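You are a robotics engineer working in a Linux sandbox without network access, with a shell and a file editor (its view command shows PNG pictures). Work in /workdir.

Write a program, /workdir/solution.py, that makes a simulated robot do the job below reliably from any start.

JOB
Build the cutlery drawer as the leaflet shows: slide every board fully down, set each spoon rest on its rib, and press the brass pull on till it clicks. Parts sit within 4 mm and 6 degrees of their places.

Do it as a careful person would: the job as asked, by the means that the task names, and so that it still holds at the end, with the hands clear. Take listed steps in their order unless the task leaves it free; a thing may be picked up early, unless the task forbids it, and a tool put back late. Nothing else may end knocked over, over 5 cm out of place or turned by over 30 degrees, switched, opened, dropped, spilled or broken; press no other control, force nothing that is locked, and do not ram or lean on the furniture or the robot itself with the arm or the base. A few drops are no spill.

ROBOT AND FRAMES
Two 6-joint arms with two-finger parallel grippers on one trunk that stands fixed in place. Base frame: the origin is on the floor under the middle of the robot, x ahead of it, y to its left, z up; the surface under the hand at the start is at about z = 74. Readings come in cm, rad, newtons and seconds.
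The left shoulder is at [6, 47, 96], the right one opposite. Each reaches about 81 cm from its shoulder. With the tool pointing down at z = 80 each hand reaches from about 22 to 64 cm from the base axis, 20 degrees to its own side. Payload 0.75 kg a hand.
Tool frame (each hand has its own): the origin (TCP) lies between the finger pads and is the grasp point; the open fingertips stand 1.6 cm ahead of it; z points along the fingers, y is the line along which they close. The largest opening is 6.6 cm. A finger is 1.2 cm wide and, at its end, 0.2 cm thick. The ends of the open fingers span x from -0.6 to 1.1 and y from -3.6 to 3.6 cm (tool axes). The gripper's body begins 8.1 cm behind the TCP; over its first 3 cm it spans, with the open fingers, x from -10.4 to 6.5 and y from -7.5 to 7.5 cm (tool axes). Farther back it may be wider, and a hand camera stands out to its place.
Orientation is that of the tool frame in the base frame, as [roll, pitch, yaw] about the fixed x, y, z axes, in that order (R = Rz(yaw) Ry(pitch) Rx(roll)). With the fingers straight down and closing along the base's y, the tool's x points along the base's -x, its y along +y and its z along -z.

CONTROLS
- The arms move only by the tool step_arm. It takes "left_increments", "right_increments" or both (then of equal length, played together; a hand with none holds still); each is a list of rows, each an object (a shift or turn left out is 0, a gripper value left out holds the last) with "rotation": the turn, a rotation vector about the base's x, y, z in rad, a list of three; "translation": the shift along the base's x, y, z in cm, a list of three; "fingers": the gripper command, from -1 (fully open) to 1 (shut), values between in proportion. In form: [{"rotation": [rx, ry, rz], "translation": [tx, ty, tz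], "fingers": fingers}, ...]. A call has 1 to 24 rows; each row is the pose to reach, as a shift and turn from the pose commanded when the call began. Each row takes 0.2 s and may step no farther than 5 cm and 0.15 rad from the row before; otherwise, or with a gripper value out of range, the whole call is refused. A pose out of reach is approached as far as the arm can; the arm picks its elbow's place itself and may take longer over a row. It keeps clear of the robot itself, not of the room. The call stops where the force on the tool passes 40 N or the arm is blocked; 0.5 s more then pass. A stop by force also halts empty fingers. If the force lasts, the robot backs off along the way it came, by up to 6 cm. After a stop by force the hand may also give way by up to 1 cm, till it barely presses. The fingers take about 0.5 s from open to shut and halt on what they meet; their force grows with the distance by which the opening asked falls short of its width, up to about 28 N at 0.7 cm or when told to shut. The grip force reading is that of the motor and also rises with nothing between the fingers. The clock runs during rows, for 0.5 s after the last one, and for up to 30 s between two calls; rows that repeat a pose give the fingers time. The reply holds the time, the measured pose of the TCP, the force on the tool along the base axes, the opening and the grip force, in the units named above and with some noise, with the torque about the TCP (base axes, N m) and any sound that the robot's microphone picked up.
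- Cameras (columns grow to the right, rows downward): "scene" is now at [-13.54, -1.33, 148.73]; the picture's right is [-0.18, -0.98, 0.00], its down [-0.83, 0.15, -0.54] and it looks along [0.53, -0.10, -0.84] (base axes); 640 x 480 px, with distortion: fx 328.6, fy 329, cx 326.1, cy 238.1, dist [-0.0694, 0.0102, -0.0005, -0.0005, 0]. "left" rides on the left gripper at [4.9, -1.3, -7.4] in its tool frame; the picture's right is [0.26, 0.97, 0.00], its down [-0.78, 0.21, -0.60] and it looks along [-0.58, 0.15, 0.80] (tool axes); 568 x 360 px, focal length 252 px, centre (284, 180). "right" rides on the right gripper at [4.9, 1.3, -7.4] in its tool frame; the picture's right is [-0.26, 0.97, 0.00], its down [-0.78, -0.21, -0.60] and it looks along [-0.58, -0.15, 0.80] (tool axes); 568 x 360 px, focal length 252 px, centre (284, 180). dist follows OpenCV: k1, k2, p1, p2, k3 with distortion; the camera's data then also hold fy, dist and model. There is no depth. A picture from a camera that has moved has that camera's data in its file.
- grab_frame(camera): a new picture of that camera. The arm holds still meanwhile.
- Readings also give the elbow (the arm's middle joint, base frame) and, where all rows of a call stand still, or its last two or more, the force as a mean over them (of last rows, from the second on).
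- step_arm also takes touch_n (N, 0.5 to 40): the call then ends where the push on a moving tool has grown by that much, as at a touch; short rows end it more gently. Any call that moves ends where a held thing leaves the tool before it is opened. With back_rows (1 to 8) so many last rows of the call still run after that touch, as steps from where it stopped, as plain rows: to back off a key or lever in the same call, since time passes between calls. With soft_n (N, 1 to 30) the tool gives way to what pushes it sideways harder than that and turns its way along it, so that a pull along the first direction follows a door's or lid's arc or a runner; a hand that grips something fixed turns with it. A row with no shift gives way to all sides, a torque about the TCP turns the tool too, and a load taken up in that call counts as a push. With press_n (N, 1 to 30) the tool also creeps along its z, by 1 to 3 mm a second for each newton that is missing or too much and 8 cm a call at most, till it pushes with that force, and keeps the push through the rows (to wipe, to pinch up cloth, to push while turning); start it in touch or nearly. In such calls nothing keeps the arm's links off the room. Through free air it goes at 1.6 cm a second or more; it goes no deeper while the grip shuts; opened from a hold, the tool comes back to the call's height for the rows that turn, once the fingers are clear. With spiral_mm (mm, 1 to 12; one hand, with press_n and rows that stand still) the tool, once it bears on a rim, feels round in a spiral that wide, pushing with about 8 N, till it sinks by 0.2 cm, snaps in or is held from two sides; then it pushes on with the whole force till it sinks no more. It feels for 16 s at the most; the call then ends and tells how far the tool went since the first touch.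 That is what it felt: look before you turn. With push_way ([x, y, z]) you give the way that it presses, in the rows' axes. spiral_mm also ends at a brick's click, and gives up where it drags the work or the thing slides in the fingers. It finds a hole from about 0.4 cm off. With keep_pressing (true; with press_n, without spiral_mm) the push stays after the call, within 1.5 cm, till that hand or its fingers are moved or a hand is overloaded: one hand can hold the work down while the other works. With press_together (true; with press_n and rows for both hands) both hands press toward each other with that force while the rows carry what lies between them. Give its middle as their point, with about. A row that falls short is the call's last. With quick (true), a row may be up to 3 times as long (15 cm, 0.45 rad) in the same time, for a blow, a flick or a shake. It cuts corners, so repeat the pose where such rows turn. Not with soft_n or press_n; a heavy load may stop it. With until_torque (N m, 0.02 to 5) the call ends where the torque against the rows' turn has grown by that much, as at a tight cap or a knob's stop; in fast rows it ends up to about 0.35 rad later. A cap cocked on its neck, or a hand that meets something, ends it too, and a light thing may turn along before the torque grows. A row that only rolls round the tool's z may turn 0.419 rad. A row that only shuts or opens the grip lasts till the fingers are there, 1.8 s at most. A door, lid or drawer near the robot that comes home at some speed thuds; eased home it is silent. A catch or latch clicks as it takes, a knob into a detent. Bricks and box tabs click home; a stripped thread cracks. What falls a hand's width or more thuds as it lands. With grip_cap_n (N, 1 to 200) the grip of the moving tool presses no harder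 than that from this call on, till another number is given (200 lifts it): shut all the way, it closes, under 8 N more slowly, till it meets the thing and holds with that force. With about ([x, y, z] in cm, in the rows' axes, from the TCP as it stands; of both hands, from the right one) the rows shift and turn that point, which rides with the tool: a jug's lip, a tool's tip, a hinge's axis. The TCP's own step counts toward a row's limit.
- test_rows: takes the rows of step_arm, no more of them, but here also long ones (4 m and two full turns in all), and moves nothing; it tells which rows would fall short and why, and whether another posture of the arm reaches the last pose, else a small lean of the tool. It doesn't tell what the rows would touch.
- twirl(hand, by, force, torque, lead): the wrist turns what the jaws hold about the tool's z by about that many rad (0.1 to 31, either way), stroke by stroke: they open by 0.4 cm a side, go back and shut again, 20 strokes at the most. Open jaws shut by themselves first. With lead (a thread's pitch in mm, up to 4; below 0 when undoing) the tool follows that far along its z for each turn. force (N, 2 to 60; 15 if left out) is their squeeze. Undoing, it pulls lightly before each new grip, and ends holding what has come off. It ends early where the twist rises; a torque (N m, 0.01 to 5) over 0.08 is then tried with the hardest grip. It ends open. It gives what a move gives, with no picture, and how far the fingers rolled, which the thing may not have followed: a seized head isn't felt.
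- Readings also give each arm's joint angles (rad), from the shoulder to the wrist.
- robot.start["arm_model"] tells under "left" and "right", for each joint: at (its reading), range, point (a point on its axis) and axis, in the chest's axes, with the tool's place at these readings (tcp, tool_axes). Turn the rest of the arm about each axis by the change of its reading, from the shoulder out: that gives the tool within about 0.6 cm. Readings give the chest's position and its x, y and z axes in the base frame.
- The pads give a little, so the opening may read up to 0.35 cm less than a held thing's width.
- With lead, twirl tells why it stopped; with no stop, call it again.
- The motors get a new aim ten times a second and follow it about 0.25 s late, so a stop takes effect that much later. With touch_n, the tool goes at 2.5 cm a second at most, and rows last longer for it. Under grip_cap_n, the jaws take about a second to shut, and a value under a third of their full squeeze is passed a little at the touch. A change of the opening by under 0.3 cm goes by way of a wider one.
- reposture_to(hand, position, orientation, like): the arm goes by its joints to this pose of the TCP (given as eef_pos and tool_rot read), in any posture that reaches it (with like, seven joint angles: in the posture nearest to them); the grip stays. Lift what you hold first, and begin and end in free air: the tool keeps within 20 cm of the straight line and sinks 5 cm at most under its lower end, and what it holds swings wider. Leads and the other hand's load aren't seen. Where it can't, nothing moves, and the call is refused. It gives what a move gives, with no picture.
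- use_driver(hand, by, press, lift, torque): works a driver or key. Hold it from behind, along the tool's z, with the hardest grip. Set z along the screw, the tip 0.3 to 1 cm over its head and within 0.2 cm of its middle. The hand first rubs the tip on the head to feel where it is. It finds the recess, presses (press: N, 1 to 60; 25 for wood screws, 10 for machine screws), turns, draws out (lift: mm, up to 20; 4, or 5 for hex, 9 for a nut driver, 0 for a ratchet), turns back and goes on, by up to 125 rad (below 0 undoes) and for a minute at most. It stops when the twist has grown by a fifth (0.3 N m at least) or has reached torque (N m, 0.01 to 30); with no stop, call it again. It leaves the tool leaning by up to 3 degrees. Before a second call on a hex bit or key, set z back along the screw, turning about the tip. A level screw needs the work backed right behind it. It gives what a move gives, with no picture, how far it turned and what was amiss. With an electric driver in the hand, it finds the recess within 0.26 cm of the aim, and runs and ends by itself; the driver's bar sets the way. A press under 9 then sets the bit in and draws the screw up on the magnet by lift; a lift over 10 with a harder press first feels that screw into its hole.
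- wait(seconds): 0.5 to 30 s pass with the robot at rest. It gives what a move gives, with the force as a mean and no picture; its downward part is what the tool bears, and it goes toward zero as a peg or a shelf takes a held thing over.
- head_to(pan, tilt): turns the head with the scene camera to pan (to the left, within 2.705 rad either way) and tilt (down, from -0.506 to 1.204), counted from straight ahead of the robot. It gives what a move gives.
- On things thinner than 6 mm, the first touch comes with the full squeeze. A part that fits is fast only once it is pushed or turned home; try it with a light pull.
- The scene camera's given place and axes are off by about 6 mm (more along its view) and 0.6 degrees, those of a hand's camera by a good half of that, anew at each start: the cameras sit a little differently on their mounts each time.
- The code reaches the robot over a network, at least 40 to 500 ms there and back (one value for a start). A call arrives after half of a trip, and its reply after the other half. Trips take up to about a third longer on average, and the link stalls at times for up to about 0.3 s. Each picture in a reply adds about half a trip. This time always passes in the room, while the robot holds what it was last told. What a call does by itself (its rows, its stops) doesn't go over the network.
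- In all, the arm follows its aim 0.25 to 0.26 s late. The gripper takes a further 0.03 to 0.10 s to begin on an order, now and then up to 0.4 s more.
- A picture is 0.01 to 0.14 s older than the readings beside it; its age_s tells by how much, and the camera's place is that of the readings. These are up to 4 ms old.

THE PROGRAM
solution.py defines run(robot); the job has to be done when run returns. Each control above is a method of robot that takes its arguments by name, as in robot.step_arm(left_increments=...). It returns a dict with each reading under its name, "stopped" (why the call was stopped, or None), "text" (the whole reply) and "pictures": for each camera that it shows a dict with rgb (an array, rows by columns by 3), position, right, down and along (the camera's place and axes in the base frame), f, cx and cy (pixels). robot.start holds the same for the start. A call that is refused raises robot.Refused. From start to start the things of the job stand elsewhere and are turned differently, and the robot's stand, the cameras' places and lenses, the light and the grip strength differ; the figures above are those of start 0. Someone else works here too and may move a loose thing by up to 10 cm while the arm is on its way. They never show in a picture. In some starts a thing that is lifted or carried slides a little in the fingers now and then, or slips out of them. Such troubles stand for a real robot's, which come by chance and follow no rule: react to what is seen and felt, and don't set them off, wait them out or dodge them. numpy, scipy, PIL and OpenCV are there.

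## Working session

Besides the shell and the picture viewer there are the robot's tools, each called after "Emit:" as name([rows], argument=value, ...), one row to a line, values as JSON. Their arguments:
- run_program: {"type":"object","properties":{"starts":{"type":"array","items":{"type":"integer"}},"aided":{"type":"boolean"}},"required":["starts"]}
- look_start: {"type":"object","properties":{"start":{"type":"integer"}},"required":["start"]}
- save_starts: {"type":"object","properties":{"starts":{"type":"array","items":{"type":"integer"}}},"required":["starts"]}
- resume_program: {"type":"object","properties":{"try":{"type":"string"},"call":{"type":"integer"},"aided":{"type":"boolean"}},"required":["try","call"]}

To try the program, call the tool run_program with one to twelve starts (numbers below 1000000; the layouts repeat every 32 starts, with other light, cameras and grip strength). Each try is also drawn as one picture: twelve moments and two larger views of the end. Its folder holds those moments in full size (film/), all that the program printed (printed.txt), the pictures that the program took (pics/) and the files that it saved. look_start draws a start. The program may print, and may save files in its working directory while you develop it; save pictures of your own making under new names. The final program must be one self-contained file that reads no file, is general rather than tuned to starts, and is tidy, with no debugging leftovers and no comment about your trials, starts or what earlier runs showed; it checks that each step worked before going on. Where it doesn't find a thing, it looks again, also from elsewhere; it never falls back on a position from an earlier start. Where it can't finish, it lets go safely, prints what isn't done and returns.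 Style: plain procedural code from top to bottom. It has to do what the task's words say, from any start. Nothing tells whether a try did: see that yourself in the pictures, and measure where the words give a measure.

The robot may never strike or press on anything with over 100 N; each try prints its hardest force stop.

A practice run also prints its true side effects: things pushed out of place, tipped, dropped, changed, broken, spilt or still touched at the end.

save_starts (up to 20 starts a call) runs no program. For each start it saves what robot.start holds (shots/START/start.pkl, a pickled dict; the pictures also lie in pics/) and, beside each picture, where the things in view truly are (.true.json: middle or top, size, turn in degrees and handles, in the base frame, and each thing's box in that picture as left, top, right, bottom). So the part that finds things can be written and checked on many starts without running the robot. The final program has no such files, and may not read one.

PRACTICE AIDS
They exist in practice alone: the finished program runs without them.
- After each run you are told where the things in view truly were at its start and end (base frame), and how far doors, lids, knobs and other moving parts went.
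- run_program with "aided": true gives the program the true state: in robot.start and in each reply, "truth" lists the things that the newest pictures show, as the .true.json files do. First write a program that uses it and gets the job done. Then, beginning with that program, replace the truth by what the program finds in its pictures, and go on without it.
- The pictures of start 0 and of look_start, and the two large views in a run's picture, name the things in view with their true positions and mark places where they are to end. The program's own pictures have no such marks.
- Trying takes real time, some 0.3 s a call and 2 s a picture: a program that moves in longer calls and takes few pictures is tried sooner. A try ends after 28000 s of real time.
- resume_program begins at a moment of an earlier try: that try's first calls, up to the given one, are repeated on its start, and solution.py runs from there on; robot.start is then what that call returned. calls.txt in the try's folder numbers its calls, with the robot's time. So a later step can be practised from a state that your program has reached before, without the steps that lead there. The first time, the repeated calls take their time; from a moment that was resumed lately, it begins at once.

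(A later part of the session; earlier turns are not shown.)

```bash
cd /workdir && cat src/j_survey.py src/dev.py exp.py; cat sh.sh ev.sh
```

```text
# ------------------------------------------------------------------ getting to know the scene

WHOLE_TABLE = (20, 76, -68, 46)
CERTAIN = 0.11                 # the lead from which it is clear which way round a thing stands
FIRM = (0.03, 0.2)             # play in height and lean of what stands right on the table


def aim_head(pan, tilt):
    W.robot.head_to(pan=pan, tilt=tilt)
    picture = W.robot.grab_frame(camera='scene')['pictures']['scene']
    put(W.camera['scene'], None, camera_pose(picture), SCENE_MOUNT)
    return make_view('scene', picture['rgb'])


def list_things():
    W.shell = new_thing('shell')
    W.missing = [W.shell]
    for kind, slots in RACK_SLOTS.items():
        W.missing.append(new_thing(kind))
        for board, y in slots:
            put(new_thing(board), W.missing[-1], shift(0, y, 0.6), spread((0.3, 0.06, 0.03), (1, 0.1, 0.3)))
    W.missing += [new_thing(kind) for kind in ['leaflet', 'front', 'pull'] + ['spoon rest'] * 4]


def search(thing, view, area=WHOLE_TABLE, least=0.6, hints=()):
    """Searches a picture for a thing, in the ways in which it may stand or lie."""
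    kind = thing.kind
    if kind in RACK_SLOTS:
        return find(thing, view, headings(12, 3), (30, 62, 8, 50) if kind == 'left rack' else (30, 62, -55, -12), FIRM, 0.5)
    if kind == 'leaflet':
        return find(thing, view, [T @ LEAFLET_LEAN for T in headings(36, 3, -90)], (58, 84, -24, 18), (0.3, 2), 0.45)
    play = (1, 6) if thing.fallen else {'shell': FIRM, 'spoon rest': FIRM, 'pull': (0.5, 3)}.get(kind, (0.4, 1))
    found = find(thing, view, resting(kind, thing.fallen), area, play, 0.45 if kind == 'shell' else least, hints)
    thing.sure = found and kind in ('shell', 'spoon rest') and not thing.fallen and thing.share > 0.7 and thing.lead > 0.05
    return found


def peer(hand, point, distances, liking, margin=3):
    """Takes a picture of a point from the clear posture that is liked best."""
    joints = viewpoints(hand, np.array([point]), distances, 200)
    joints = joints[arm_room(hand, joints) > margin] if len(joints) else joints
    for q in sorted(joints, key=liking, reverse=True)[:4]:
        if travel(hand, q, 6.6):
            return take_view(hand)
    return None


def hand_near(point):
    hand = 'left' if point[1] > 0 else 'right'
    return OTHER[hand] if W.held[hand] else hand


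def eye_at(hand, q):
    return (tool_at(hand, q) @ W.camera[hand].T)[:3, 3]


def calibrate_arm(hand):
    """Finds the offsets of an arm's joints from looks at the things, with the forearm rolled this way and that."""
    wanted, done = [thing for thing in movables() if thing.sure or thing is W.shell], 0
    point = place(W.shell)[:3, 3] * [1, 0.5, 1] - [0, 10 * MIRROR[hand], 0]

    def liking(q):
        return np.log(1 + len(edges_in_view(hand, q, wanted)[2].uv)) - abs(q[3] - (0, 1, -1)[done])

    for _ in range(7):
        view = peer(hand, point, (30, 44), liking, 7)
        done += view is not None and fit_afresh(view, wanted, 0.66)
        if done == 3:
            break
    park(hand)
    return done > 0


def inspect(thing):
    """Looks at a thing from close by, till it is clear whether it is there and which way round it stands."""
    hits, misses, thing.lead = 0, 0, min(thing.lead, 0.03)
    for _ in range(6):
        T = place(thing)
        point, axis = carry(T, thing.shape.middle), T[:3, int(thing.shape.radius > 5)]
        hand = hand_near(point)

        def liking(q):
            sight = point - eye_at(hand, q)
            count = len(edges_in_view(hand, q, [thing])[2].uv)
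            return 2.5 * np.log(1 + count) + 4 * min(abs(sight @ axis) / np.linalg.norm(sight), 0.75) + 0.3 * W.random.normal()

        view = peer(hand, point, np.array([13, 22]) + thing.shape.radius, liking)
        if view is not None:
            match(view, [other for other in movables() if other.sure])
            found = search(thing, view, around(point, 7), 0.68, [T])
            hits, misses = hits + found, misses + (not found)
            if found and thing.lead >= CERTAIN and hits > misses + (thing.share < 0.8) or misses > hits + 1:
                break
    thing.sure = hits >= misses
    if not thing.sure:
        lose(thing)
    return thing.sure


def in_sight(eye, points):
    far = np.linalg.norm(points - eye, axis=1)
    return cast(bodies(), eye, (points - eye) / far[:, None])[0] > far


def hunt(thing):
    """Searches for a part with the hands' cameras: near where it is guessed to be, and where the head can't see."""
    points = np.pad(pixel_grid(W.table_edge - 2, -66, 76, 44, 2).reshape(-1, 2), ((0, 0), (0, 1)), constant_values=TABLE_Z + 0.5)
    points = points[room(np.pad(points, ((0, 0), (0, 1)))[:, None], obstacles(), 0) > 0]
    distances = cdist(points, points, 'chebyshev')
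    chance = np.where((distances < 3) @ ~in_sight(place(W.camera['scene'])[:3, 3], points), 1, 0.1)
    if thing.guess is not None:
        away = np.linalg.norm(points - thing.guess[:3, 3], axis=1)
        chance = chance / (1 + (away / 20) ** 2) + 5 * (away < 5)
    for _ in range(10):
        best = np.argmax(np.exp(-(distances / 8) ** 2) @ chance)
        hand, spot = hand_near(points[best]), np.flatnonzero(distances[best] < 11)
        view = peer(hand, points[best], np.array([22, 32]) + thing.shape.radius,
                    lambda q: in_sight(eye_at(hand, q), points[spot]) @ chance[spot])
        chance[spot] *= np.where(in_sight(eye_at(hand, true_joints(hand)), points[spot]), 0.05, 0.5)
        if view is not None:
            match(view, movables())
            if search(thing, view, around(points[best], 12), 0.65) and inspect(thing):
                return True
    thing.guess = None
    return False


def find_again(thing):
    """Searches for a thing that isn't where it was taken to be: first about where it last stood, at last as fallen over."""
    if thing in W.things:
        thing.guess = place(thing)
    lose(thing)
    for hand in HANDS:
        park(hand)
    view, thing.lead = take_view('scene'), 0.03
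    match(view, movables())
    if thing.guess is not None:
        hints = [thing.guess @ shift(x) for x in (-1.5, 0, 1.5)]
        if search(thing, view, around(thing.guess[:3, 3], 15), hints=hints) and inspect(thing):
            return True
    if search(thing, view) and inspect(thing) or (thing.fallen or thing.shape.radius < 5) and hunt(thing):
        return True
    if thing.fallen or thing is W.shell:
        return False
    thing.fallen = True
    return find_again(thing)


def survey():
    """Finds all the things and the errors of both arms. Tells whether the work can begin."""
    for hand in HANDS:
        fit_afresh(make_view(hand, W.robot.start['pictures'][hand]['rgb']), [W.hand[hand]], 0.78)
    for hand in HANDS:
        park(hand)
    list_things()
    for pan, tilt in ((-0.15, 0.9), (0.1, 1.0), (-0.35, 1.0)):
        view = aim_head(pan, tilt)
        W.table_edge = table_edge(view)
        if movables():
            match(view, movables())
        for least in (0.75, 0.6):
            for thing in list(W.missing):
                search(thing, view, least=least if thing.kind == 'spoon rest' else 0.6)
        if not any(thing.kind in ('shell', *RACK_SLOTS) for thing in W.missing):
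            break
    else:
        return False
    if not all([calibrate_arm(hand) for hand in HANDS]):
        return False
    for thing in [thing for thing in W.things if not thing.sure]:
        inspect(thing)
    for thing in [thing for thing in W.missing if thing.kind not in FIXED]:
        find_again(thing)
    return W.shell in W.things


# ================================================================== DEV
import pickle, time, json, os, sys, traceback
np.set_printoptions(precision=2,suppress=True,linewidth=170)
def overlay(view,wanted=None,scale=2,gap=3):
    view.T=place(W.camera[view.name]); im=cv2.resize(np.clip(view.image[:,:,::-1],0,255).astype(np.uint8),None,fx=scale,fy=scale,interpolation=cv2.INTER_CUBIC)
    S=edge_samples(view,bodies(),wanted or (W.things+([W.hand[view.name]] if view.name in HANDS else [])),gap)
    if len(S.uv):
        ok=attraction(*edge_profiles(view,S,3),1.3)[0][:,6]>0.25
        for (u,v),o in zip(S.uv,ok): cv2.circle(im,(int(round(((u+.5)*scale-.5)*16)),int(round(((v+.5)*scale-.5)*16))),9,(0,255,0) if o else (0,0,255),-1,cv2.LINE_AA,4)
    return im
NAMES={'drawer shell':'shell','grooved end board':'end board','long divider':'long divider','cross divider':'cross divider','spoon rest':'spoon rest','drawer front':'front','edge pull':'pull','drawer leaflet':'leaflet'}
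def truth_pose(t):
    k=NAMES[t['name']]; yaw=np.radians(t['yaw']); sh=SHAPES[k]; c=t['centre']
    if k in('end board','cross divider','spoon rest','front','pull'): yaw+=np.pi/2
    if k=='leaflet': return pose(rot_z(yaw)@LEAFLET_LEAN[:3,:3],c)@shift(z=-14.85)
    return pose(rot_z(yaw),c)@shift(*-sh.middle)
def layout_truth(s):
    th={}
    for c in ['scene','left','right']:
        for t in json.load(open(f'/workdir/shots/{s%32}/pics/000_{c}.true.json'))['things']: th[(t['name'],tuple(t['centre']))]=t
    return [t for t in th.values() if t['name'] in NAMES]
def add_thing(kind,parent,T,sigma):
    t=new_thing(kind); put(t,parent,T,sigma,upright=True); W.things.append(t); return t
def things_from_truth(s):
    T=layout_truth(s); x=[t for t in T if t['name']=='long divider'][0]['centre'][0]
    for t in T: add_thing(NAMES[t['name']],None,truth_pose(t),spread((.3,.3,.03),(.3,.3,1.5)))
    for k,p in (('left rack',(x,28.5)),('right rack',(x+3,-34.2))): add_thing(k,None,flat(*p,0),spread((.3,.3,.03),(.1,.1,1)))
    W.shell=[t for t in W.things if t.kind=='shell'][0]; W.table_edge=x-20
def now(): return W.reply['time_s']
def P(*a): print(f'[{now():.0f}]',*a,file=open('log.txt','a') if getattr(W,'robot',None) and hasattr(W,'calls') else sys.stdout)
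def mm(x): return '['+' '.join(f'{v:.1f}' for v in np.r_[x[:3]*10,np.degrees(x[3:])])+']'
def dump():
    d={k:v for k,v in vars(W).items() if k not in('robot','reply')}; d['reply']={k:v for k,v in W.reply.items() if k not in('pictures',)}; return d
def save(tag):
    pickle.dump(dump(),open(f'ck_{tag}.pkl','wb')); P('CHECKPOINT',tag,'call',W.calls)
def load(f,robot=None):
    vars(W).clear(); vars(W).update(pickle.load(open(f,'rb'))); W.robot=robot and counted(robot)
    W.things=[t for t in W.things if t.kind!='stand']; W.missing=[t for t in W.missing if t.kind!='stand']
    for t in W.things: t.shape=SHAPES[t.kind]
    for l in W.lens.values(): vars(l).setdefault('tone',(.2,.33))
    for t in W.frames:
        if t.kind: vars(t).setdefault('guess',None); vars(t).setdefault('lead',0)
def counted(robot):
    def wrap_(name):
        def f(**k):
            r=getattr(robot,name)(**k); W.calls+=1
            if 'truth' in r and r['truth']: W.truth=r['truth']['things'] if isinstance(r['truth'],dict) else r['truth']
            if name=='grab_frame': W.rgb=r['pictures'][k['camera']]['rgb']
            if name=='step_arm' and (r['stopped'] or 'out of reach' in r['text']): P('STOP',r['stopped'],[l for l in r['text'].split('\n') if 'reach' in l])
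            if 'heard' in r['text']: P('SOUND',[l for l in r['text'].split('\n') if 'heard' in l],r.get('heard'))
            return r
        return f
    return SimpleNamespace(start=robot.start,Refused=robot.Refused,**{n:wrap_(n) for n in('step_arm','grab_frame','head_to','wait','test_rows','reposture_to')})
SHORT={'shell':'S','end board':'E','long divider':'L','cross divider':'C','spoon rest':'r','front':'F','pull':'P'}
_match=match
def match(view,wanted):
    if hasattr(W,'calls'):
        d=dump(); d['things_wanted']=wanted; d['camera_name']=view.name
        for t in W.things: t.shape=None
        pickle.dump(d,open(f'look{W.calls:04d}.pkl','wb'))
        for t in W.things: t.shape=SHAPES[t.kind]
    lost=_match(view,wanted)
    if hasattr(W,'calls'):
        P(f'  look#{W.calls}',view.name,' '.join(f'{SHORT.get(t.kind,t.kind)}{t.share*100:.0f}' for t in wanted if t.share is not None),f's{getattr(view,"surprise",0):.1f} m{view.mean*100:.0f}','' if lost else 'REJECT')
    return lost
def relook(f):
    load(f); return make_view(W.camera_name,W.rgb),W.things_wanted
def true_of(thing):
    c=carry(place(thing),thing.shape.middle); L=[t for t in getattr(W,'truth',[]) if NAMES.get(t['name'])==thing.kind]
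    return min(L,key=lambda t:np.linalg.norm(c-t['centre'])) if L else None
def true_err(thing):
    t=true_of(thing)
    return 'no truth' if t is None else f"err {(carry(place(thing),thing.shape.middle)-t['centre'])*10} yaw {np.degrees(wrap(yaw_of(place(thing))-yaw_of(truth_pose(t)))):.1f} tilt {t['tilt']}"
def traced(name):
    f=globals()[name]
    def g(*a,**k):
        t=time.process_time(); r=f(*a,**k); P(name,*[x if isinstance(x,str) else getattr(x,'kind','') for x in a],'->',r if isinstance(r,(bool,np.bool_,int,np.integer,str)) or r is None else type(r).__name__,f'cpu {time.process_time()-t:.1f}'); return r
    globals()[name]=g
def start_number(): return int(os.getcwd().split('start')[-1].split('_')[0])
def dev_begin(robot):
    begin(robot); W.calls=0; W.robot=counted(robot)
def state(tag,way):
    part=way.part; h=part.shape.high[0]; e=(carry(inv(seat_pose(way))@place(part),[(-h,0,0),(h,0,0)])-[(-h,0,0),(h,0,0)])*10
    o=offset(inv(way.grip),place_in(part,W.hand[way.hand]))
    P(tag,f'x {misfit(way)[0]*10:.1f} y {e[0,1]:.1f} {e[1,1]:.1f} z {e[0,2]:.1f} {e[1,2]:.1f} roll {np.degrees(misfit(way)[3]):.1f} inhand {np.degrees(o[4]):.1f} sh {part.share or 0:.2f}',W.reply[way.hand+'_force'])
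_gauge=gauge
def gauge(way,*a,**k):
    _gauge(way,*a,**k); state(' '+sys._getframe(1).f_code.co_name+'<'+sys._getframe(2).f_code.co_name[:9],way)
def true_in_shell(thing):
    t,s=true_of(thing),true_of(W.shell)
    return 'no truth' if t is None or s is None else f"true in shell {carry(inv(truth_pose(s)),t['centre'])} tilt {t['tilt']} est {carry(place_in(thing,W.shell),thing.shape.middle)}"
for n in ('pick','slide_shell','better_shell_path','bring','enter','put_in','leave','set_down','inspect','hunt','find_again','calibrate_arm','press','way_aside','poke','make_room','make_sure','empty','regrip','hand_over','meeting','clear_the_way','set_aside'): traced(n)
def layout_err(thing,s):
    L=[truth_pose(t) for t in layout_truth(s) if NAMES[t['name']]==thing.kind]; T=place(thing)
    if not L: return '-'
    U=min(L,key=lambda U:np.linalg.norm((U-T)[:2,3])); a=np.degrees(wrap(yaw_of(T)-yaw_of(U)))
    if thing.kind=='spoon rest': a=(a+90)%180-90
    return '%.0f,%.0f,%.0f,%.0f°'%(*(T-U)[:3,3]*10,a)
_find=find
def find(thing,view,*a,**k):
    if hasattr(W,'calls') and view.name!='scene': pickle.dump((dump(),view.name,thing,a,k),open(f'find{W.calls:04d}.pkl','wb'))
    r=_find(thing,view,*a,**k); P('  find',view.name,thing.kind,f'{thing.share:.2f}/{thing.lead:.2f}',r,place(thing)[:2,3].round(0),layout_err(thing,getattr(W,'layout',None) or start_number()) if r else ''); return r
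_fit_afresh=fit_afresh
def fit_afresh(view,wanted,e):
    if hasattr(W,'calls') and W.calls: pickle.dump((dump(),view.name,wanted),open(f'fresh{W.calls:04d}.pkl','wb'))
    r=_fit_afresh(view,wanted,e); P('  afresh',view.name,r,(W.arm[view.name].T*1000).round(0),W.q[view.name][3].round(1)); return r
def report():
    s=start_number()
    P(' '.join(t.kind[:2]+' '+layout_err(t,s) for t in W.things if t.kind in ('shell','front','pull','spoon rest')))
    P('missing',[t.kind for t in W.missing],'edge',W.table_edge,'offs',[(W.arm[h].T*1000).round(0) for h in HANDS])
_survey,_fit_part,_sits,_begin,_slide,_run=survey,fit_part,sits,begin,slide_shell,run
def begin(robot):
    _begin(robot); W.calls=0; W.robot=counted(robot); W.t0=time.time()
def survey():
    ok=_survey(); report(); save('s'); return ok
def fit_part(way):
    P('WAY',way.part.kind,way.hand,way.seat,way.grip[:3,2:].T.ravel(),f'{way.value:.1f}','real',int(time.time()-W.t0)); W.way=way
    ok=_fit_part(way); save(str(sum(t.seat is not None for t in W.things))+('' if ok else f'f{W.setbacks}')); return ok
def sits(way):
    ok=_sits(way); P('SITS',ok,mm(misfit(way)),f'{way.part.share or 0:.2f}',true_in_shell(way.part) if hasattr(W,'truth') else ''); return ok
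def slide_shell(path):
    ok=_slide(path); P('SHELL',place(W.shell)[:2,3].round(0),round(np.degrees(yaw_of(place(W.shell)))),'goal',path[-1][:2,3].round(0),round(np.degrees(yaw_of(path[-1])))); return ok
def run(robot):
    try: _run(robot)
    except Exception: P('CRASH',traceback.format_exc()); save('crash')
    P('END',[(k,s) for k,s,_ in open_jobs()])
#!/bin/sh
# sh.sh run [from to]: compact log
grep -v "look#\|CHECKP" /workdir/runs/$1*/log.txt -h | awk -F'[][]' -v a=${2:-0} -v b=${3:-99999} '$2>=a && $2<=b' | sed 's/ \[[-0-9., ]*\]$//; s/roll/r/; s/inhand/ih/; s/ cpu.*//; s/  */ /g' | cut -c1-140
#!/bin/sh
./sh.sh $1 $2 $3 | grep "WAY\|SHELL\|False\|STOP\|find_again\|make_room\|withdraw\|regrip\|set_down\|CRASH\|poke\|bring -> F" | grep -v "find " | sed 's/\[ *[-0-9. ]*\] \([0-9.]*\) real.*/\1/; s/withdraw<\([a-z_]*\).*/wd/; s/ -> /:/' | cut -c1-60 | tr '\n' ';'; echo
```

```bash
cd /workdir && cat runs/03[2-4]*/log.txt | grep STOP | sed 's/^\[[0-9]*\] //' | cut -c1-70 | sed 's/[0-9.]\+/N/g' | sort | uniq -c | sort -rn | head; grep -l "STOP.*\(slip\|left the\|leaves\|lost\)" runs/0[23]*/log.txt; grep -n "PLATE\|MAST" src/d_vision.py | head -4; cat src/a_geometry.py | sed -n 1,175p
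```

```text
    209 STOP None ["right hand out of reach, approached as far as the arm can:
     23 STOP None ["left hand out of reach, approached as far as the arm can: 
     22 STOP stopped in row N (right hand): the force on the tool passed its 
      7 STOP stopped in row N (right hand): the force on the tool passed its l
      3 STOP stopped in row N (right hand): the held thing left the tool; the
      2 STOP stopped in row N (left hand): the held thing left the tool; the c
      1 STOP stopped in row N (left hand): the held thing left the tool; the 
      1 STOP stopped in row N (left hand): the force on the tool passed its li
runs/032_start8/log.txt
runs/033_start136/log.txt
runs/034_start182/log.txt
runs/034_start186/log.txt
runs/034_start188/log.txt
3:PLATE = solid([(-40, 18.0, -65, 65, 0, 83.5, ROBOT)])          # what the arms stand on
4:MAST = solid([(-35, -8, -10, 10, 83.5, 170, ROBOT)])
29:    every = [(thing, thing.shape, place(thing)) for thing in W.things] + [(None, PLATE, np.eye(4))]
"""Builds the cutlery drawer with two soft arms.

One Kalman filter holds the errors of the arms and cameras and the pose of every part; it is fed by
fitting the parts' edges in the pictures. The shell is slid to where a hand reaches it well. One hand
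brings a part over its place while the other watches, and the last millimetre is found by feel.
Lengths are in cm, angles in rad unless a name or a comment says degrees.
"""
import itertools
from types import SimpleNamespace

import cv2
import numpy as np
from scipy import ndimage, sparse
from scipy.sparse.csgraph import dijkstra
from scipy.spatial.distance import cdist

W = SimpleNamespace()          # all that is known about the robot and the things
HANDS = ('left', 'right')
OTHER = {'left': 'right', 'right': 'left'}
TABLE_Z = 74.0
UP, QUARTER = np.array([0.0, 0.0, 1.0]), np.pi / 2


# ------------------------------------------------------------------ rigid motions

def rot(vector):
    return cv2.Rodrigues(np.array(vector, float))[0]


def rotvec(R):
    skew = np.array([R[2, 1] - R[1, 2], R[0, 2] - R[2, 0], R[1, 0] - R[0, 1]]) / 2
    sine, cosine = np.linalg.norm(skew), (np.trace(R) - 1) / 2
    if cosine < -0.99:
        return cv2.Rodrigues(np.array(R, float))[0].ravel()
    return skew * np.arctan2(sine, cosine) / max(sine, 1e-12)


def rot_x(a):
    return np.array([[1.0, 0, 0], [0, np.cos(a), -np.sin(a)], [0, np.sin(a), np.cos(a)]])


def rot_y(a):
    return np.array([[np.cos(a), 0, np.sin(a)], [0, 1.0, 0], [-np.sin(a), 0, np.cos(a)]])


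def rot_z(a):
    return np.array([[np.cos(a), -np.sin(a), 0], [np.sin(a), np.cos(a), 0], [0, 0, 1.0]])


def pose(R=np.eye(3), p=(0, 0, 0)):
    T = np.eye(4)
    T[:3, :3], T[:3, 3] = R, p
    return T


def shift(x=0.0, y=0.0, z=0.0):
    return pose(p=(x, y, z))


def flat(x, y, yaw, z=TABLE_Z):
    return pose(rot_z(yaw), (x, y, z))


def inv(T):
    return pose(T[:3, :3].T, -T[:3, :3].T @ T[:3, 3])


def carry(T, points):
    return np.asarray(points, float) @ T[:3, :3].T + T[:3, 3]


def nudge(step):
    return pose(rot(step[3:]), step[:3])


def offset(A, B):
    """Shift and turn that lead from pose A to pose B, in the axes of A."""
    D = inv(A) @ B
    return np.r_[D[:3, 3], rotvec(D[:3, :3])]


def between(A, B, share):
    return A @ nudge(offset(A, B) * share)


def yaw_of(T):
    return np.arctan2(T[1, 0], T[0, 0])


def wrap(angle):
    return (angle + np.pi) % (2 * np.pi) - np.pi


def adjoint(T):
    """Turns a small shift and turn in the axes of T into a twist about the base's origin."""
    R, A = T[:3, :3], np.zeros((6, 6))
    A[:3, :3] = A[3:, 3:] = R
    A[:3, 3:] = np.cross(T[:3, 3], R.T).T
    return A


def spread(cm, degrees):
    return np.r_[np.broadcast_to(cm, 3), np.radians(np.broadcast_to(degrees, 3))]


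# ------------------------------------------------------------------ the arms

MIRROR = {'left': -1, 'right': 1}
UPPER_ARM, ELBOW_KINK, FOREARM, WRIST_TO_TCP = np.hypot(30, 6), np.arctan2(6, 30), 30.0, 20.0
LONGEST = 59.9                 # shoulder to wrist, short of a straight elbow
JOINT_LOW = np.array([-2.9, -1.7, 0.1, -2.95, 0.25, -2.95])
JOINT_HIGH = np.array([2.9, 1.17, 2.95, 2.95, 2.12, 2.95])
DEAD_BAND = np.array([5, 12, 9, 1.5, 1, 5]) / 1000                 # what friction holds back
SAG = np.array([0, -21, -10, 0, 0, 0]) / 1000                       # how far the commands lie off, for the weight
STIFFNESS = np.array([40, 150, 130, 25, 100, 15]) * 100            # N cm for a rad
PARKED = np.array([-0.1, -0.3, 1.7, 0, 1.5, 0])


def shoulder(hand):
    return np.array([6.0, -47.0 * MIRROR[hand], 96.0])


def links(hand, q):
    """Tool pose, elbow, wrist, and the axis of each joint."""
    s = MIRROR[hand]
    turret = rot_z(s * q[0])
    elbow = shoulder(hand) + turret @ rot_y(q[1] + ELBOW_KINK)[:, 2] * UPPER_ARM
    forearm = turret @ rot_y(q[1] + q[2])
    wrist = elbow + forearm[:, 2] * FOREARM
    rolled = forearm @ rot_z(s * q[3])
    R = rolled @ rot_y(q[4]) @ rot_z(s * q[5])
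    axes = np.array([s * UP, turret[:, 1], turret[:, 1], s * forearm[:, 2], rolled[:, 1], s * R[:, 2]])
    return pose(R, wrist + R[:, 2] * WRIST_TO_TCP), elbow, wrist, axes


def tool_at(hand, q):
    return links(hand, q)[0]


def joint_twists(hand, q, about=(0, 0, 0)):
    """Motion of the tool at the point given, for a small turn of each joint."""
    _, elbow, wrist, axes = links(hand, q)
    pivots = np.array([shoulder(hand)] * 2 + [elbow] + [wrist] * 3) - about
    return np.vstack([np.cross(pivots, axes).T, axes.T])


def joints_for(hand, T):
    """Joint angles for one or many tool poses, and about by how many cm each is within the arm's reach."""
    s = MIRROR[hand]
    wrist = T[..., :3, 3] - T[..., :3, 2] * WRIST_TO_TCP - shoulder(hand)
    far, out = np.linalg.norm(wrist, axis=-1), np.hypot(wrist[..., 0], wrist[..., 1])
    waist = np.arctan2(wrist[..., 1], wrist[..., 0])
    bend = np.arccos(np.clip((far ** 2 - UPPER_ARM ** 2 - FOREARM ** 2) / (2 * UPPER_ARM * FOREARM), -1, 1))
    lean = np.arctan2(out, wrist[..., 2]) - np.arctan2(FOREARM * np.sin(bend), UPPER_ARM + FOREARM * np.cos(bend))
    cw, sw, cp, sp = [f(angle)[..., None] for angle in (waist, lean + bend) for f in (np.cos, np.sin)]
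    outward, sideways = cw * T[..., 0, :3] + sw * T[..., 1, :3], cw * T[..., 1, :3] - sw * T[..., 0, :3]
    across, ahead = cp * outward - sp * T[..., 2, :3], sp * outward + cp * T[..., 2, :3]
    q = np.stack([s * waist, lean - ELBOW_KINK, bend + ELBOW_KINK, s * np.arctan2(sideways[..., 2], across[..., 2]),
                  np.arccos(np.clip(ahead[..., 2], -1, 1)), s * np.arctan2(ahead[..., 1], -ahead[..., 0])], -1)
    spare = 20 * np.minimum(q - JOINT_LOW, JOINT_HIGH - q).min(-1)
    return q, np.minimum(np.minimum(LONGEST - far, out - 12), spare)


def joints_near(hand, T, q):
    """Joint angles close to q that bring the tool to T, or as near as they can."""
    weight = np.array([1, 1, 1, 20, 20, 20.0])
    for _ in range(4):
        now = tool_at(hand, q)
        J = joint_twists(hand, q, now[:3, 3]) * weight[:, None]
        miss = np.r_[T[:3, 3] - now[:3, 3], rotvec(T[:3, :3] @ now[:3, :3].T)] * weight
        q = q + np.linalg.solve(J.T @ J + 0.5 * np.eye(6), J.T @ miss)
        q[2] = max(q[2], ELBOW_KINK + 0.12)
    return q
```

```bash
cd /workdir && for r in 032_start8 033_start136 034_start182 034_start186 034_start188; do echo == $r; grep -v "look#" runs/$r/log.txt | grep -B3 "held thing left" | cut -c1-150; done; ls runs/034_start186/film | head -20; cat runs/034_start186/printed.txt | head -20
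```

```text
== 032_start8
[2838] make_sure  -> False cpu 7.7
[2838] CHECKPOINT 11f4 call 1269
[2854] WAY front right 0 [ 0.   0.  -1.   3.   0.   7.2] 7.9 real 3300
[2865] STOP stopped in row 13 (right hand): the held thing left the tool; the commanded pose is now the measured one []
== 033_start136
[387] slide_shell  -> True cpu 10.5
[387] SHELL [40. -5.] -58 goal [40. -5.] -58
[396] WAY end board left 0 [ 0.   0.  -1.  -1.7  0.   4.2] 6.9 real 532
[409] STOP stopped in row 10 (left hand): the held thing left the tool; the commanded pose is now the measured one []
== 034_start182
[1948] bring  -> True cpu 4.8
[1954]  hover<put_in x -1.5 y -9.4 -8.2 z 42.5 42.5 roll -0.3 inhand 0.1 sh 0.82 [-2.3, -2.6, -3.3]
[1958]  put_front<put_in x 0.8 y 0.5 -0.6 z 40.5 39.5 roll -0.1 inhand 0.3 sh 0.83 [5.9, 4.0, -3.5]
[1964] STOP stopped in row 15 (right hand): the held thing left the tool; the commanded pose is now the measured one []
== 034_start186
[566] CHECKPOINT 2 call 274
[578] WAY long divider left 1 [ 0.16  0.   -0.99  0.    0.    3.38] 6.9 real 738
[593] pick  -> True cpu 0.3
[593] STOP stopped in row 8 (left hand): the held thing left the tool; the commanded pose is now the measured one []
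--
[1896] SHELL [44.  0.] 177 goal [44.  0.] 177
[1902] WAY front right 0 [ 0.   0.  -1.   0.   0.   7.2] 7.0 real 2208
[1919] pick  -> True cpu 1.4
[1919] STOP stopped in row 10 (right hand): the held thing left the tool; the commanded pose is now the measured one []
== 034_start188
[564] CHECKPOINT 4 call 273
[581] WAY long divider left 2 [-0.31  0.   -0.95  7.    0.    3.32] 5.8 real 706
[594] pick  -> True cpu 0.3
[594] STOP stopped in row 6 (left hand): the held thing left the tool; the commanded pose is now the measured one []
00_0s.png
01_1427s.png
02_1621s.png
03_1668s.png
04_1690s.png
05_1709s.png
06_1865s.png
07_1878s.png
08_1890s.png
09_1988s.png
10_2124s.png
11_2204s.png
Not done: 1 x front, 1 x pull
```

```bash
cd /workdir && cat src/c_estimate.py; cat sim.py | head -120
```

```text
# ------------------------------------------------------------------ the estimate
# A frame has a pose T in its parent (None: the base) and six entries in the filter for that pose's error.

def add_frame(parent, T, sigma, kind=None):
    size = len(W.cov)
    W.cov = np.pad(W.cov, (0, 6))
    W.cov[size:, size:] = np.diag(np.square(sigma))
    frame = SimpleNamespace(at=slice(size, size + 6), parent=parent, T=T, arm=None, kind=kind, shape=SHAPES.get(kind))
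    W.frames.append(frame)
    return frame


def place(frame):
    if frame is None:
        return np.eye(4)
    if frame.arm:
        return tool_at(frame.arm, true_joints(frame.arm))
    return place(frame.parent) @ frame.T


def place_in(frame, reference):
    return inv(place(reference)) @ place(frame)


def true_joints(hand):
    return W.q[hand] + W.arm[hand].T


def twist(frame):
    """How the frame moves with each entry of the filter."""
    if frame is None:
        return np.zeros((6, len(W.cov)))
    motion = twist(frame.parent)
    motion[:, frame.at] += joint_twists(frame.arm, true_joints(frame.arm)) if frame.arm else adjoint(place(frame))
    return motion


def twist_in(frame, reference):
    return np.linalg.solve(adjoint(place(frame)), twist(frame) - twist(reference))


def doubt(frame, reference):
    """Standard deviations of the frame's pose as seen from the reference, in its own axes."""
    J = twist_in(frame, reference)
    return np.sqrt(np.diag(J @ W.cov @ J.T))


def correct(step):
    for frame in W.frames:
        frame.T = frame.T + step[frame.at] if frame.arm else frame.T @ nudge(step[frame.at])


def snapshot():
    return W.cov.copy(), [(frame, frame.parent, frame.T) for frame in W.frames]


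def restore(state):
    W.cov, W.frames = state[0].copy(), [frame for frame, _, _ in state[1]]
    for frame, parent, T in state[1]:
        frame.parent, frame.T = parent, T


def loosen(frame, sigma, about=np.eye(4), upright=False):
    """Allows that the frame has moved by sigma: about a place in it, or (upright) along the base's axes."""
    motion = adjoint(pose(place(frame)[:3, :3].T) if upright else about)
    W.cov[frame.at, frame.at] += motion @ np.diag(np.square(sigma)) @ motion.T


def fade(frame, home, kept, sigma):
    """Keeps only a part of what is known of how the frame strays from its home, which it does by sigma."""
    frame.T = home @ nudge(offset(home, frame.T) * kept)
    W.cov[frame.at] *= kept
    W.cov[:, frame.at] *= kept
    loosen(frame, sigma * np.sqrt(1.002 - kept ** 2))


def put(frame, parent, T, sigma, upright=False):
    """Forgets what was known of the frame's pose."""
    frame.parent, frame.T = parent, T
    W.cov[frame.at], W.cov[:, frame.at] = 0, 0
    loosen(frame, np.asarray(sigma) + 1e-5, upright=upright)


def attach(frame, parent):
    change = np.eye(len(W.cov))
    change[frame.at] = twist_in(frame, parent)
    W.cov = change @ W.cov @ change.T
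    frame.T, frame.parent = place_in(frame, parent), parent
    loosen(frame, np.full(6, 1e-4))


def constrain(frame, reference, T, sigma, upright=False):
    """Takes in that the frame lies at T in the reference, within sigma along its own or (upright) the base's axes."""
    axes = np.kron(np.eye(2), place(frame)[:3, :3] if upright else np.eye(3))
    J = axes @ twist_in(frame, reference)
    gain = np.linalg.solve(J @ W.cov @ J.T + np.diag(np.square(sigma)), J @ W.cov).T
    W.cov = W.cov - gain @ J @ W.cov
    correct(gain @ axes @ offset(place_in(frame, reference), T))


def read(reply):
    """Takes in the readings of a reply. What the joints' offsets don't explain of a hand's pose fades as it moves."""
    W.reply = reply
    W.clicks += any(sound in str(reply.get('heard')) for sound in ('snap', 'click'))
    for hand in HANDS:
        roll, pitch, yaw = reply[hand + '_tool_rot']
        T = pose(rot_z(yaw) @ rot_y(pitch) @ rot_x(roll), reply[hand + '_eef_pos'])
        q = joints_near(hand, T, np.delete(reply[hand + '_joint angles'], 2))
        moved = np.linalg.norm(q - W.q.get(hand, q))
        fade(W.hand[hand], np.eye(4), np.exp(-moved / 0.5 - min(moved, 0.02)), SLACK)
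        W.q[hand], W.opening[hand] = q, max(reply[hand + '_gripper_width'], 0.0)


def camera_pose(picture):
    left, _, right = np.linalg.svd(np.array([picture['right'], picture['down'], picture['along']], float).T)
    return pose(left @ right, picture['position'])


def begin(robot):
    start = robot.start
    vars(W).clear()
    vars(W).update(robot=robot, cov=np.zeros((0, 0)), frames=[], things=[], missing=[], q={}, opening={}, arm={}, hand={},
                   camera={}, lens={}, held={}, width={}, clicks=0, setbacks=0, aim={}, friction={}, friction_cov={},
                   random=np.random.default_rng(0))
    for hand in HANDS:
        W.arm[hand] = add_frame(None, np.zeros(6), JOINT_OFFSETS)
        W.arm[hand].arm = hand
        W.hand[hand] = add_frame(W.arm[hand], np.eye(4), SLACK)
        W.held[hand], W.friction[hand] = None, np.stack([np.zeros(6), DEAD_BAND], 1)
        W.friction_cov[hand] = np.array([np.diag([0.01, 0.35 * band]) ** 2 for band in DEAD_BAND])
    read(start)
    for hand in HANDS:
        W.aim[hand] = tool_at(hand, W.q[hand])
        mount = inv(W.aim[hand]) @ camera_pose(start['pictures'][hand])
        W.camera[hand] = add_frame(W.hand[hand], mount, spread(0.25, 0.3))
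    W.camera['scene'] = add_frame(None, camera_pose(start['pictures']['scene']), SCENE_MOUNT)
    for name, picture in start['pictures'].items():
        K = np.array([[picture['f'], 0, picture['cx'] - 0.5], [0, picture.get('fy', picture['f']), picture['cy'] - 0.5],
                      [0, 0, 1.0]])
        W.lens[name] = SimpleNamespace(K=K, size=picture['rgb'].shape[1::-1], dist=picture.get('dist'), tone=None)


JOINT_OFFSETS = np.array([24, 22, 28, 50, 45, 45]) / 1000
SLACK, SCENE_MOUNT = spread(0.14, 0.4), spread((0.6, 0.6, 1.0), 0.6)




# kinematic test of the planner
from tf import *
import core as co
LEAF=pickle.load(open('leaflets.pkl','rb'))
def setup(s,seed):
    r=start(s); co.begin(r); W=co.W; W.random=np.random.default_rng(seed)
    T=layout_truth(s); x=[t for t in T if t['name']=='long divider'][0]['centre'][0]
    def add(k,U):
        t=co.new_thing(k); t.lead=1; co.put(t,None,U,spread(.01,.01)); W.things.append(t)
    for t in T: add(NAMES[t['name']],truth_pose(t))
    if not any(t.kind=='leaflet' for t in W.things): add('leaflet',LEAF[s] if s in LEAF else flat(67+x-39.5,-4,-np.pi/2)@LEAFLET_LEAN)
    for k,p in (('left rack',(x,28.5)),('right rack',(x+3,-34.2))): add(k,flat(*p,0))
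    if s==16:
        F=[t for t in W.things if t.kind=='front'][0]; F.T=pose(rot_z(np.radians(-1))@rot_x(np.radians(76)),(57.6,-47,76))@shift(*-F.shape.middle); F.fallen=True
    W.shell=[t for t in W.things if t.kind=='shell'][0]; W.table_edge=x-17.3
    for h in HANDS: W.q[h]=PARKED.copy()
    return W
out=[]
def drive(hand,path,opening=None,free=True):
    W=co.W; W.q[hand]=np.array(path[-1]); 
    if opening is not None: W.opening[hand]=opening
    return True
def set_fingers(hand,o): co.W.opening[hand]=co.W.width[hand]-.12 if o==0 else o
def look(c,wanted=None):
    for t in wanted or co.W.things: t.share=1
    return True
def park(h):
    if not co.travel(h,PARKED): out.append('NOPARK')
def put_in(way): co.lower(way,0); return True
def watch(hand,part,anew=False):
    if os.environ.get('WATCH') and not _watch(hand,part,anew): out.append('NOWATCH')
_watch=co.watch
def sits(way): return True
def logged(n,f):
    def g(*a): r=f(*a); out.append(n(r,*a)); return r
    return g
vars(co).update(drive=drive,set_fingers=set_fingers,look=look,park=park,put_in=put_in,watch=watch,sits=sits,inspect=lambda t:True,find_again=lambda t:setattr(t,'sure',True))
co.fit_part=logged(lambda r,w:f"{SHORT[w.part.kind]}{w.hand[0]}{w.value:.1f}"+('' if r else '!!'),co.fit_part)
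co.slide_shell=logged(lambda r,p:f"<{len(p)}:{p[-1][0,3]:.0f},{p[-1][1,3]:.0f},{np.degrees(yaw_of(p[-1])):.0f}>"+('' if r else '!!'),co.slide_shell)
co.set_down=logged(lambda r,w:f"aside({SHORT[w.part.kind]})"+('' if r else '!!'),co.set_down)
co.hand_over=logged(lambda r,w:'H' if r else 'H!!',co.hand_over)
co.make_room=logged(lambda r,*a:'' if r else 'room!!',co.make_room)
for n in ('grasp','bring'): setattr(co,n,logged(lambda r,*a,n=n:'' if r else n+'!',getattr(co,n)))
if os.environ.get('DBG'):
    co.prospect=logged(lambda r,w,d:f"\n  [{SHORT[w.part.kind]} {co.place(w.part)[:2,3].round(0)}->{w.target[:2,3].round(0)} {r:.1f}]",co.prospect)
    co.way_aside=logged(lambda r,t:'' if r else f"\n  [{SHORT[t.kind]} none]",co.way_aside)
if __name__=='__main__':
  for s in map(int,sys.argv[1:]):
    W=setup(s%32,s); out.clear(); t0=time.time()
    try: co.build()
    except Exception: out.append(traceback.format_exc())
    print(s,'OK' if not co.open_jobs() else 'FAIL',' '.join(o for o in out if o),f'{time.time()-t0:.0f}s',flush=True)
```

```bash
cd /workdir && ./sh.sh 032_start8 2854 3500 | grep -v STOP | head -30; echo; ./sh.sh 033_start136 396 600 | head -24; echo; ./sh.sh 034_start186 578 760 | head -30; echo; ./sh.sh 034_start188 581 760 | head -30
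```

```text
[2854] WAY front right 0 [ 0. 0. -1. 3. 0. 7.2] 7.9 real 3300
[2868] pick -> False
[2873] get_rid_of -> None
[2884] find scene front 0.71/0.02 True [ 43. -27.] -96,120,-6,-162°
[2896] find right front 0.62/0.03 False [ 43. -27.] 
[2896] inspect front -> False
[2896] find scene front 0.73/0.04 True [ 43. -27.] -94,122,-8,18°
[2913] find right front 0.65/0.01 True [ 45. -21.] -78,177,16,-159°
[2925] find right front 0.75/0.01 True [ 42. -26.] -101,124,-2,18°
[2941] find right front 0.59/0.02 False [ 42. -26.] 
[2941] inspect front -> False
[2950] find right front 0.50/0.12 False [ 42. -26.] 
[2967] find right front 0.56/0.12 False [ 42. -26.] 
[2975] find right front 0.70/0.12 True [ 42. -26.] -107,126,-9,-166°
[2985] find right front 0.68/0.03 True [ 43. -20.] -98,186,9,18°
[3001] find right front 0.68/0.01 True [ 42. -26.] -102,125,-3,17°
[3018] find right front 0.00/0.12 False [ 42. -26.] 
[3018] inspect front -> False
[3034] find right front 0.54/0.01 False [ 42. -26.] 
[3049] find left front 0.40/0.11 False [ 42. -26.] 
[3062] find right front 0.31/0.01 False [ 42. -26.] 
[3079] find right front 0.79/0.01 True [ 42. -26.] -101,124,-2,-163°
[3092] find right front 0.00/0.12 False [ 42. -26.] 
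[3092] inspect front -> False
[3101] find right front 0.55/0.12 False [ 42. -26.] 
[3101] hunt front -> False
[3101] find_again front -> False
[3123] END [('front', [0]), ('pull', [0])]

[396] WAY end board left 0 [ 0. 0. -1. -1.7 0. 4.2] 6.9 real 532
[409] STOP stopped in row 10 (left hand): the held thing left the tool; the commanded pose is now the measured one
[412] pick -> False
[416] get_rid_of -> None
[424] find scene end board 0.73/0.02 True [50. 32.] 8,-2,-2,-0°
[437] find left end board 0.69/0.12 True [44. 25.] -52,-72,-10,-46°
[437] inspect end board -> True
[437] find_again end board -> True
[437] better_shell_path -> tuple
[437] way_aside spoon rest -> SimpleNamespace
[437] way_aside spoon rest -> SimpleNamespace
[437] way_aside spoon rest -> SimpleNamespace
[437] way_aside front -> SimpleNamespace
[437] way_aside pull -> SimpleNamespace
[437] way_aside spoon rest -> SimpleNamespace
[437] better_shell_path -> tuple
[437] way_aside end board -> None
[437] better_shell_path -> tuple
[437] way_aside end board -> None
[437] better_shell_path -> tuple
[437] way_aside end board -> None
[437] better_shell_path -> tuple
[437] way_aside end board -> None
[437] better_shell_path -> tuple

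[578] WAY long divider left 1 [ 0.16 0. -0.99 0. 0. 3.38] 6.9 real 738
[593] pick -> True
[593] STOP stopped in row 8 (left hand): the held thing left the tool; the commanded pose is now the measured one
[595] bring -> False
[599] empty left -> None
[599] empty right -> None
[604] find scene long divider 0.81/0.00 True [39. 29.] -7,4,-2,-179°
[611] find left long divider 0.86/0.08 True [39. 28.] -4,-0,-1,0°
[616] find left long divider 0.92/0.10 True [39. 28.] -4,-4,-2,1°
[621] find left long divider 0.96/0.12 True [39. 28.] -4,-1,-2,1°
[621] inspect long divider -> True
[621] find_again long divider -> True
[621] WAY long divider left 2 [ 0.16 0. -0.99 0. 0. 3.38] 7.3 real 783
[636] pick -> True
[646] bring<g x 2.8 y 2.0 0.4 z 107.6 101.1 r 0.8 ih -0.3 sh 0.81
[656] view_afresh<bring x 3.7 y -2.1 -0.3 z 72.5 73.4 r -0.2 ih -0.0 sh 0.70
[656] bring -> True
[660] hover<put_in x -0.4 y 0.6 -0.8 z 70.7 70.3 r 0.1 ih 0.1 sh 0.74
[672] sink<enter x -1.7 y -0.9 -0.1 z 60.9 46.7 r 0.1 ih 2.6 sh 0.65
[679] enter<g x 0.7 y -0.3 0.1 z 56.6 45.1 r 0.3 ih 2.9 sh 0.64
[686] enter<g x 1.1 y 0.0 0.1 z 52.8 42.5 r 0.3 ih 3.1 sh 0.63
[686] enter -> True
[689] slide_down<put_board x -0.3 y 0.2 0.6 z 38.7 39.3 r 0.1 ih 2.8 sh 0.63
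[693] slide_down<put_board x -0.4 y -0.1 0.4 z 6.9 5.3 r -0.1 ih 3.2 sh 0.62
[696] put_in -> True
[701] leave -> None
[710] SITS True [-1.0 0.2 -0.0 0.9 -0.1 0.1] 1.04 true in shell [-0.49 5.43 3.3 ] tilt 0 est
[710] make_sure -> True
[722] WAY long divider left 1 [ 0.16 0. -0.99 0. 0. 3.38] 6.9 real 882
[737] pick -> True

[581] WAY long divider left 2 [-0.31 0. -0.95 7. 0. 3.32] 5.8 real 706
[594] pick -> True
[594] STOP stopped in row 6 (left hand): the held thing left the tool; the commanded pose is now the measured one
[596] bring -> False
[600] empty left -> None
[600] empty right -> None
[604] find scene long divider 0.83/0.05 True [41. 22.] 14,8,-7,2°
[613] find left long divider 0.77/0.05 True [41. 21.] 16,-1,7,1°
[624] find left long divider 0.87/0.12 True [42. 21.] 21,3,10,-1°
[624] inspect long divider -> True
[624] find_again long divider -> True
[624] WAY long divider left 2 [-0.31 0. -0.95 7. 0. 3.32] 6.0 real 743
[644] pick -> True
[659] bring<g x 1.6 y -2.3 -1.0 z 87.9 110.3 r -1.3 ih -2.7 sh 0.83
[668] view_afresh<bring x 2.3 y 1.5 0.1 z 68.1 70.1 r 0.3 ih -2.5 sh 0.82
[668] bring -> True
[679] sink<enter x -0.9 y 0.0 0.4 z 56.1 55.3 r 0.1 ih -2.8 sh 0.88
[686] enter<g x 0.7 y -1.3 -0.2 z 50.2 53.7 r -0.0 ih -3.0 sh 0.59
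[686] enter -> True
[689] slide_down<put_board x -0.8 y -0.1 0.4 z 46.3 42.5 r -0.2 ih -2.7 sh 0.57
[692] slide_down<put_board x -0.7 y 0.1 0.8 z 27.5 8.5 r 0.4 ih 0.3 sh 0.53
[696] slide_down<put_board x -0.9 y 0.4 0.9 z 26.4 7.6 r 0.3 ih 3.4 sh 0.51
[701] withdraw<put_in x -2.4 y 1.4 2.7 z 97.7 80.5 r 0.1 ih 2.8 sh 0.74
[705] hover<put_in x 0.1 y -0.7 -0.6 z 72.1 72.0 r -0.3 ih 2.8 sh 0.78
[716] sink<enter x -1.0 y -0.4 0.1 z 52.0 52.3 r -0.0 ih 2.4 sh 0.56
[716] enter -> True
[720] slide_down<put_board x -0.1 y -1.1 0.2 z 40.8 41.1 r -0.2 ih 2.3 sh 0.55
[723] slide_down<put_board x -0.9 y -0.3 1.0 z 12.3 3.3 r 0.5 ih 3.9 sh 0.52
[726] slide_down<put_board x 0.2 y -0.6 0.9 z 5.9 6.0 r 0.4 ih 4.0 sh 0.52
[728] put_in -> True
```

```bash
cd /workdir && ./sh.sh 034_start186 1902 2010 | head -30; rm -f v/a.png; cp runs/034_start186/film/09_1988s.png v/a.png; python -c "
from PIL import Image; print(Image.open('v/a.png').size)"
```

```text
[1902] WAY front right 0 [ 0. 0. -1. 0. 0. 7.2] 7.0 real 2208
[1919] pick -> True
[1919] STOP stopped in row 10 (right hand): the held thing left the tool; the commanded pose is now the measured one
[1922] bring -> False
[1922] empty left -> None
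[1926] empty right -> None
[1932] find scene front 0.88/0.04 True [ 59. -27.] -4,4,6,-0°
[1945] find right front 1.00/0.12 True [ 59. -27.] -9,7,7,-0°
[1945] inspect front -> True
[1945] find_again front -> True
[1945] better_shell_path -> tuple
[1945] better_shell_path -> tuple
[1945] clear_the_way -> False
[1945] way_aside pull -> SimpleNamespace
[1945] way_aside front -> None
[1945] better_shell_path -> tuple
[1945] way_aside front -> None
[1970] pick -> True
[1984] set_down -> True
[1984] empty right -> None
[1984] set_aside -> True
[1984] make_room -> True
[1988] better_shell_path -> tuple
[1988] better_shell_path -> tuple
[1988] clear_the_way -> False
[1988] way_aside pull -> SimpleNamespace
[1988] way_aside front -> None
[1988] better_shell_path -> tuple
[1988] way_aside front -> None
[2005] pick -> False
(640, 400)
```

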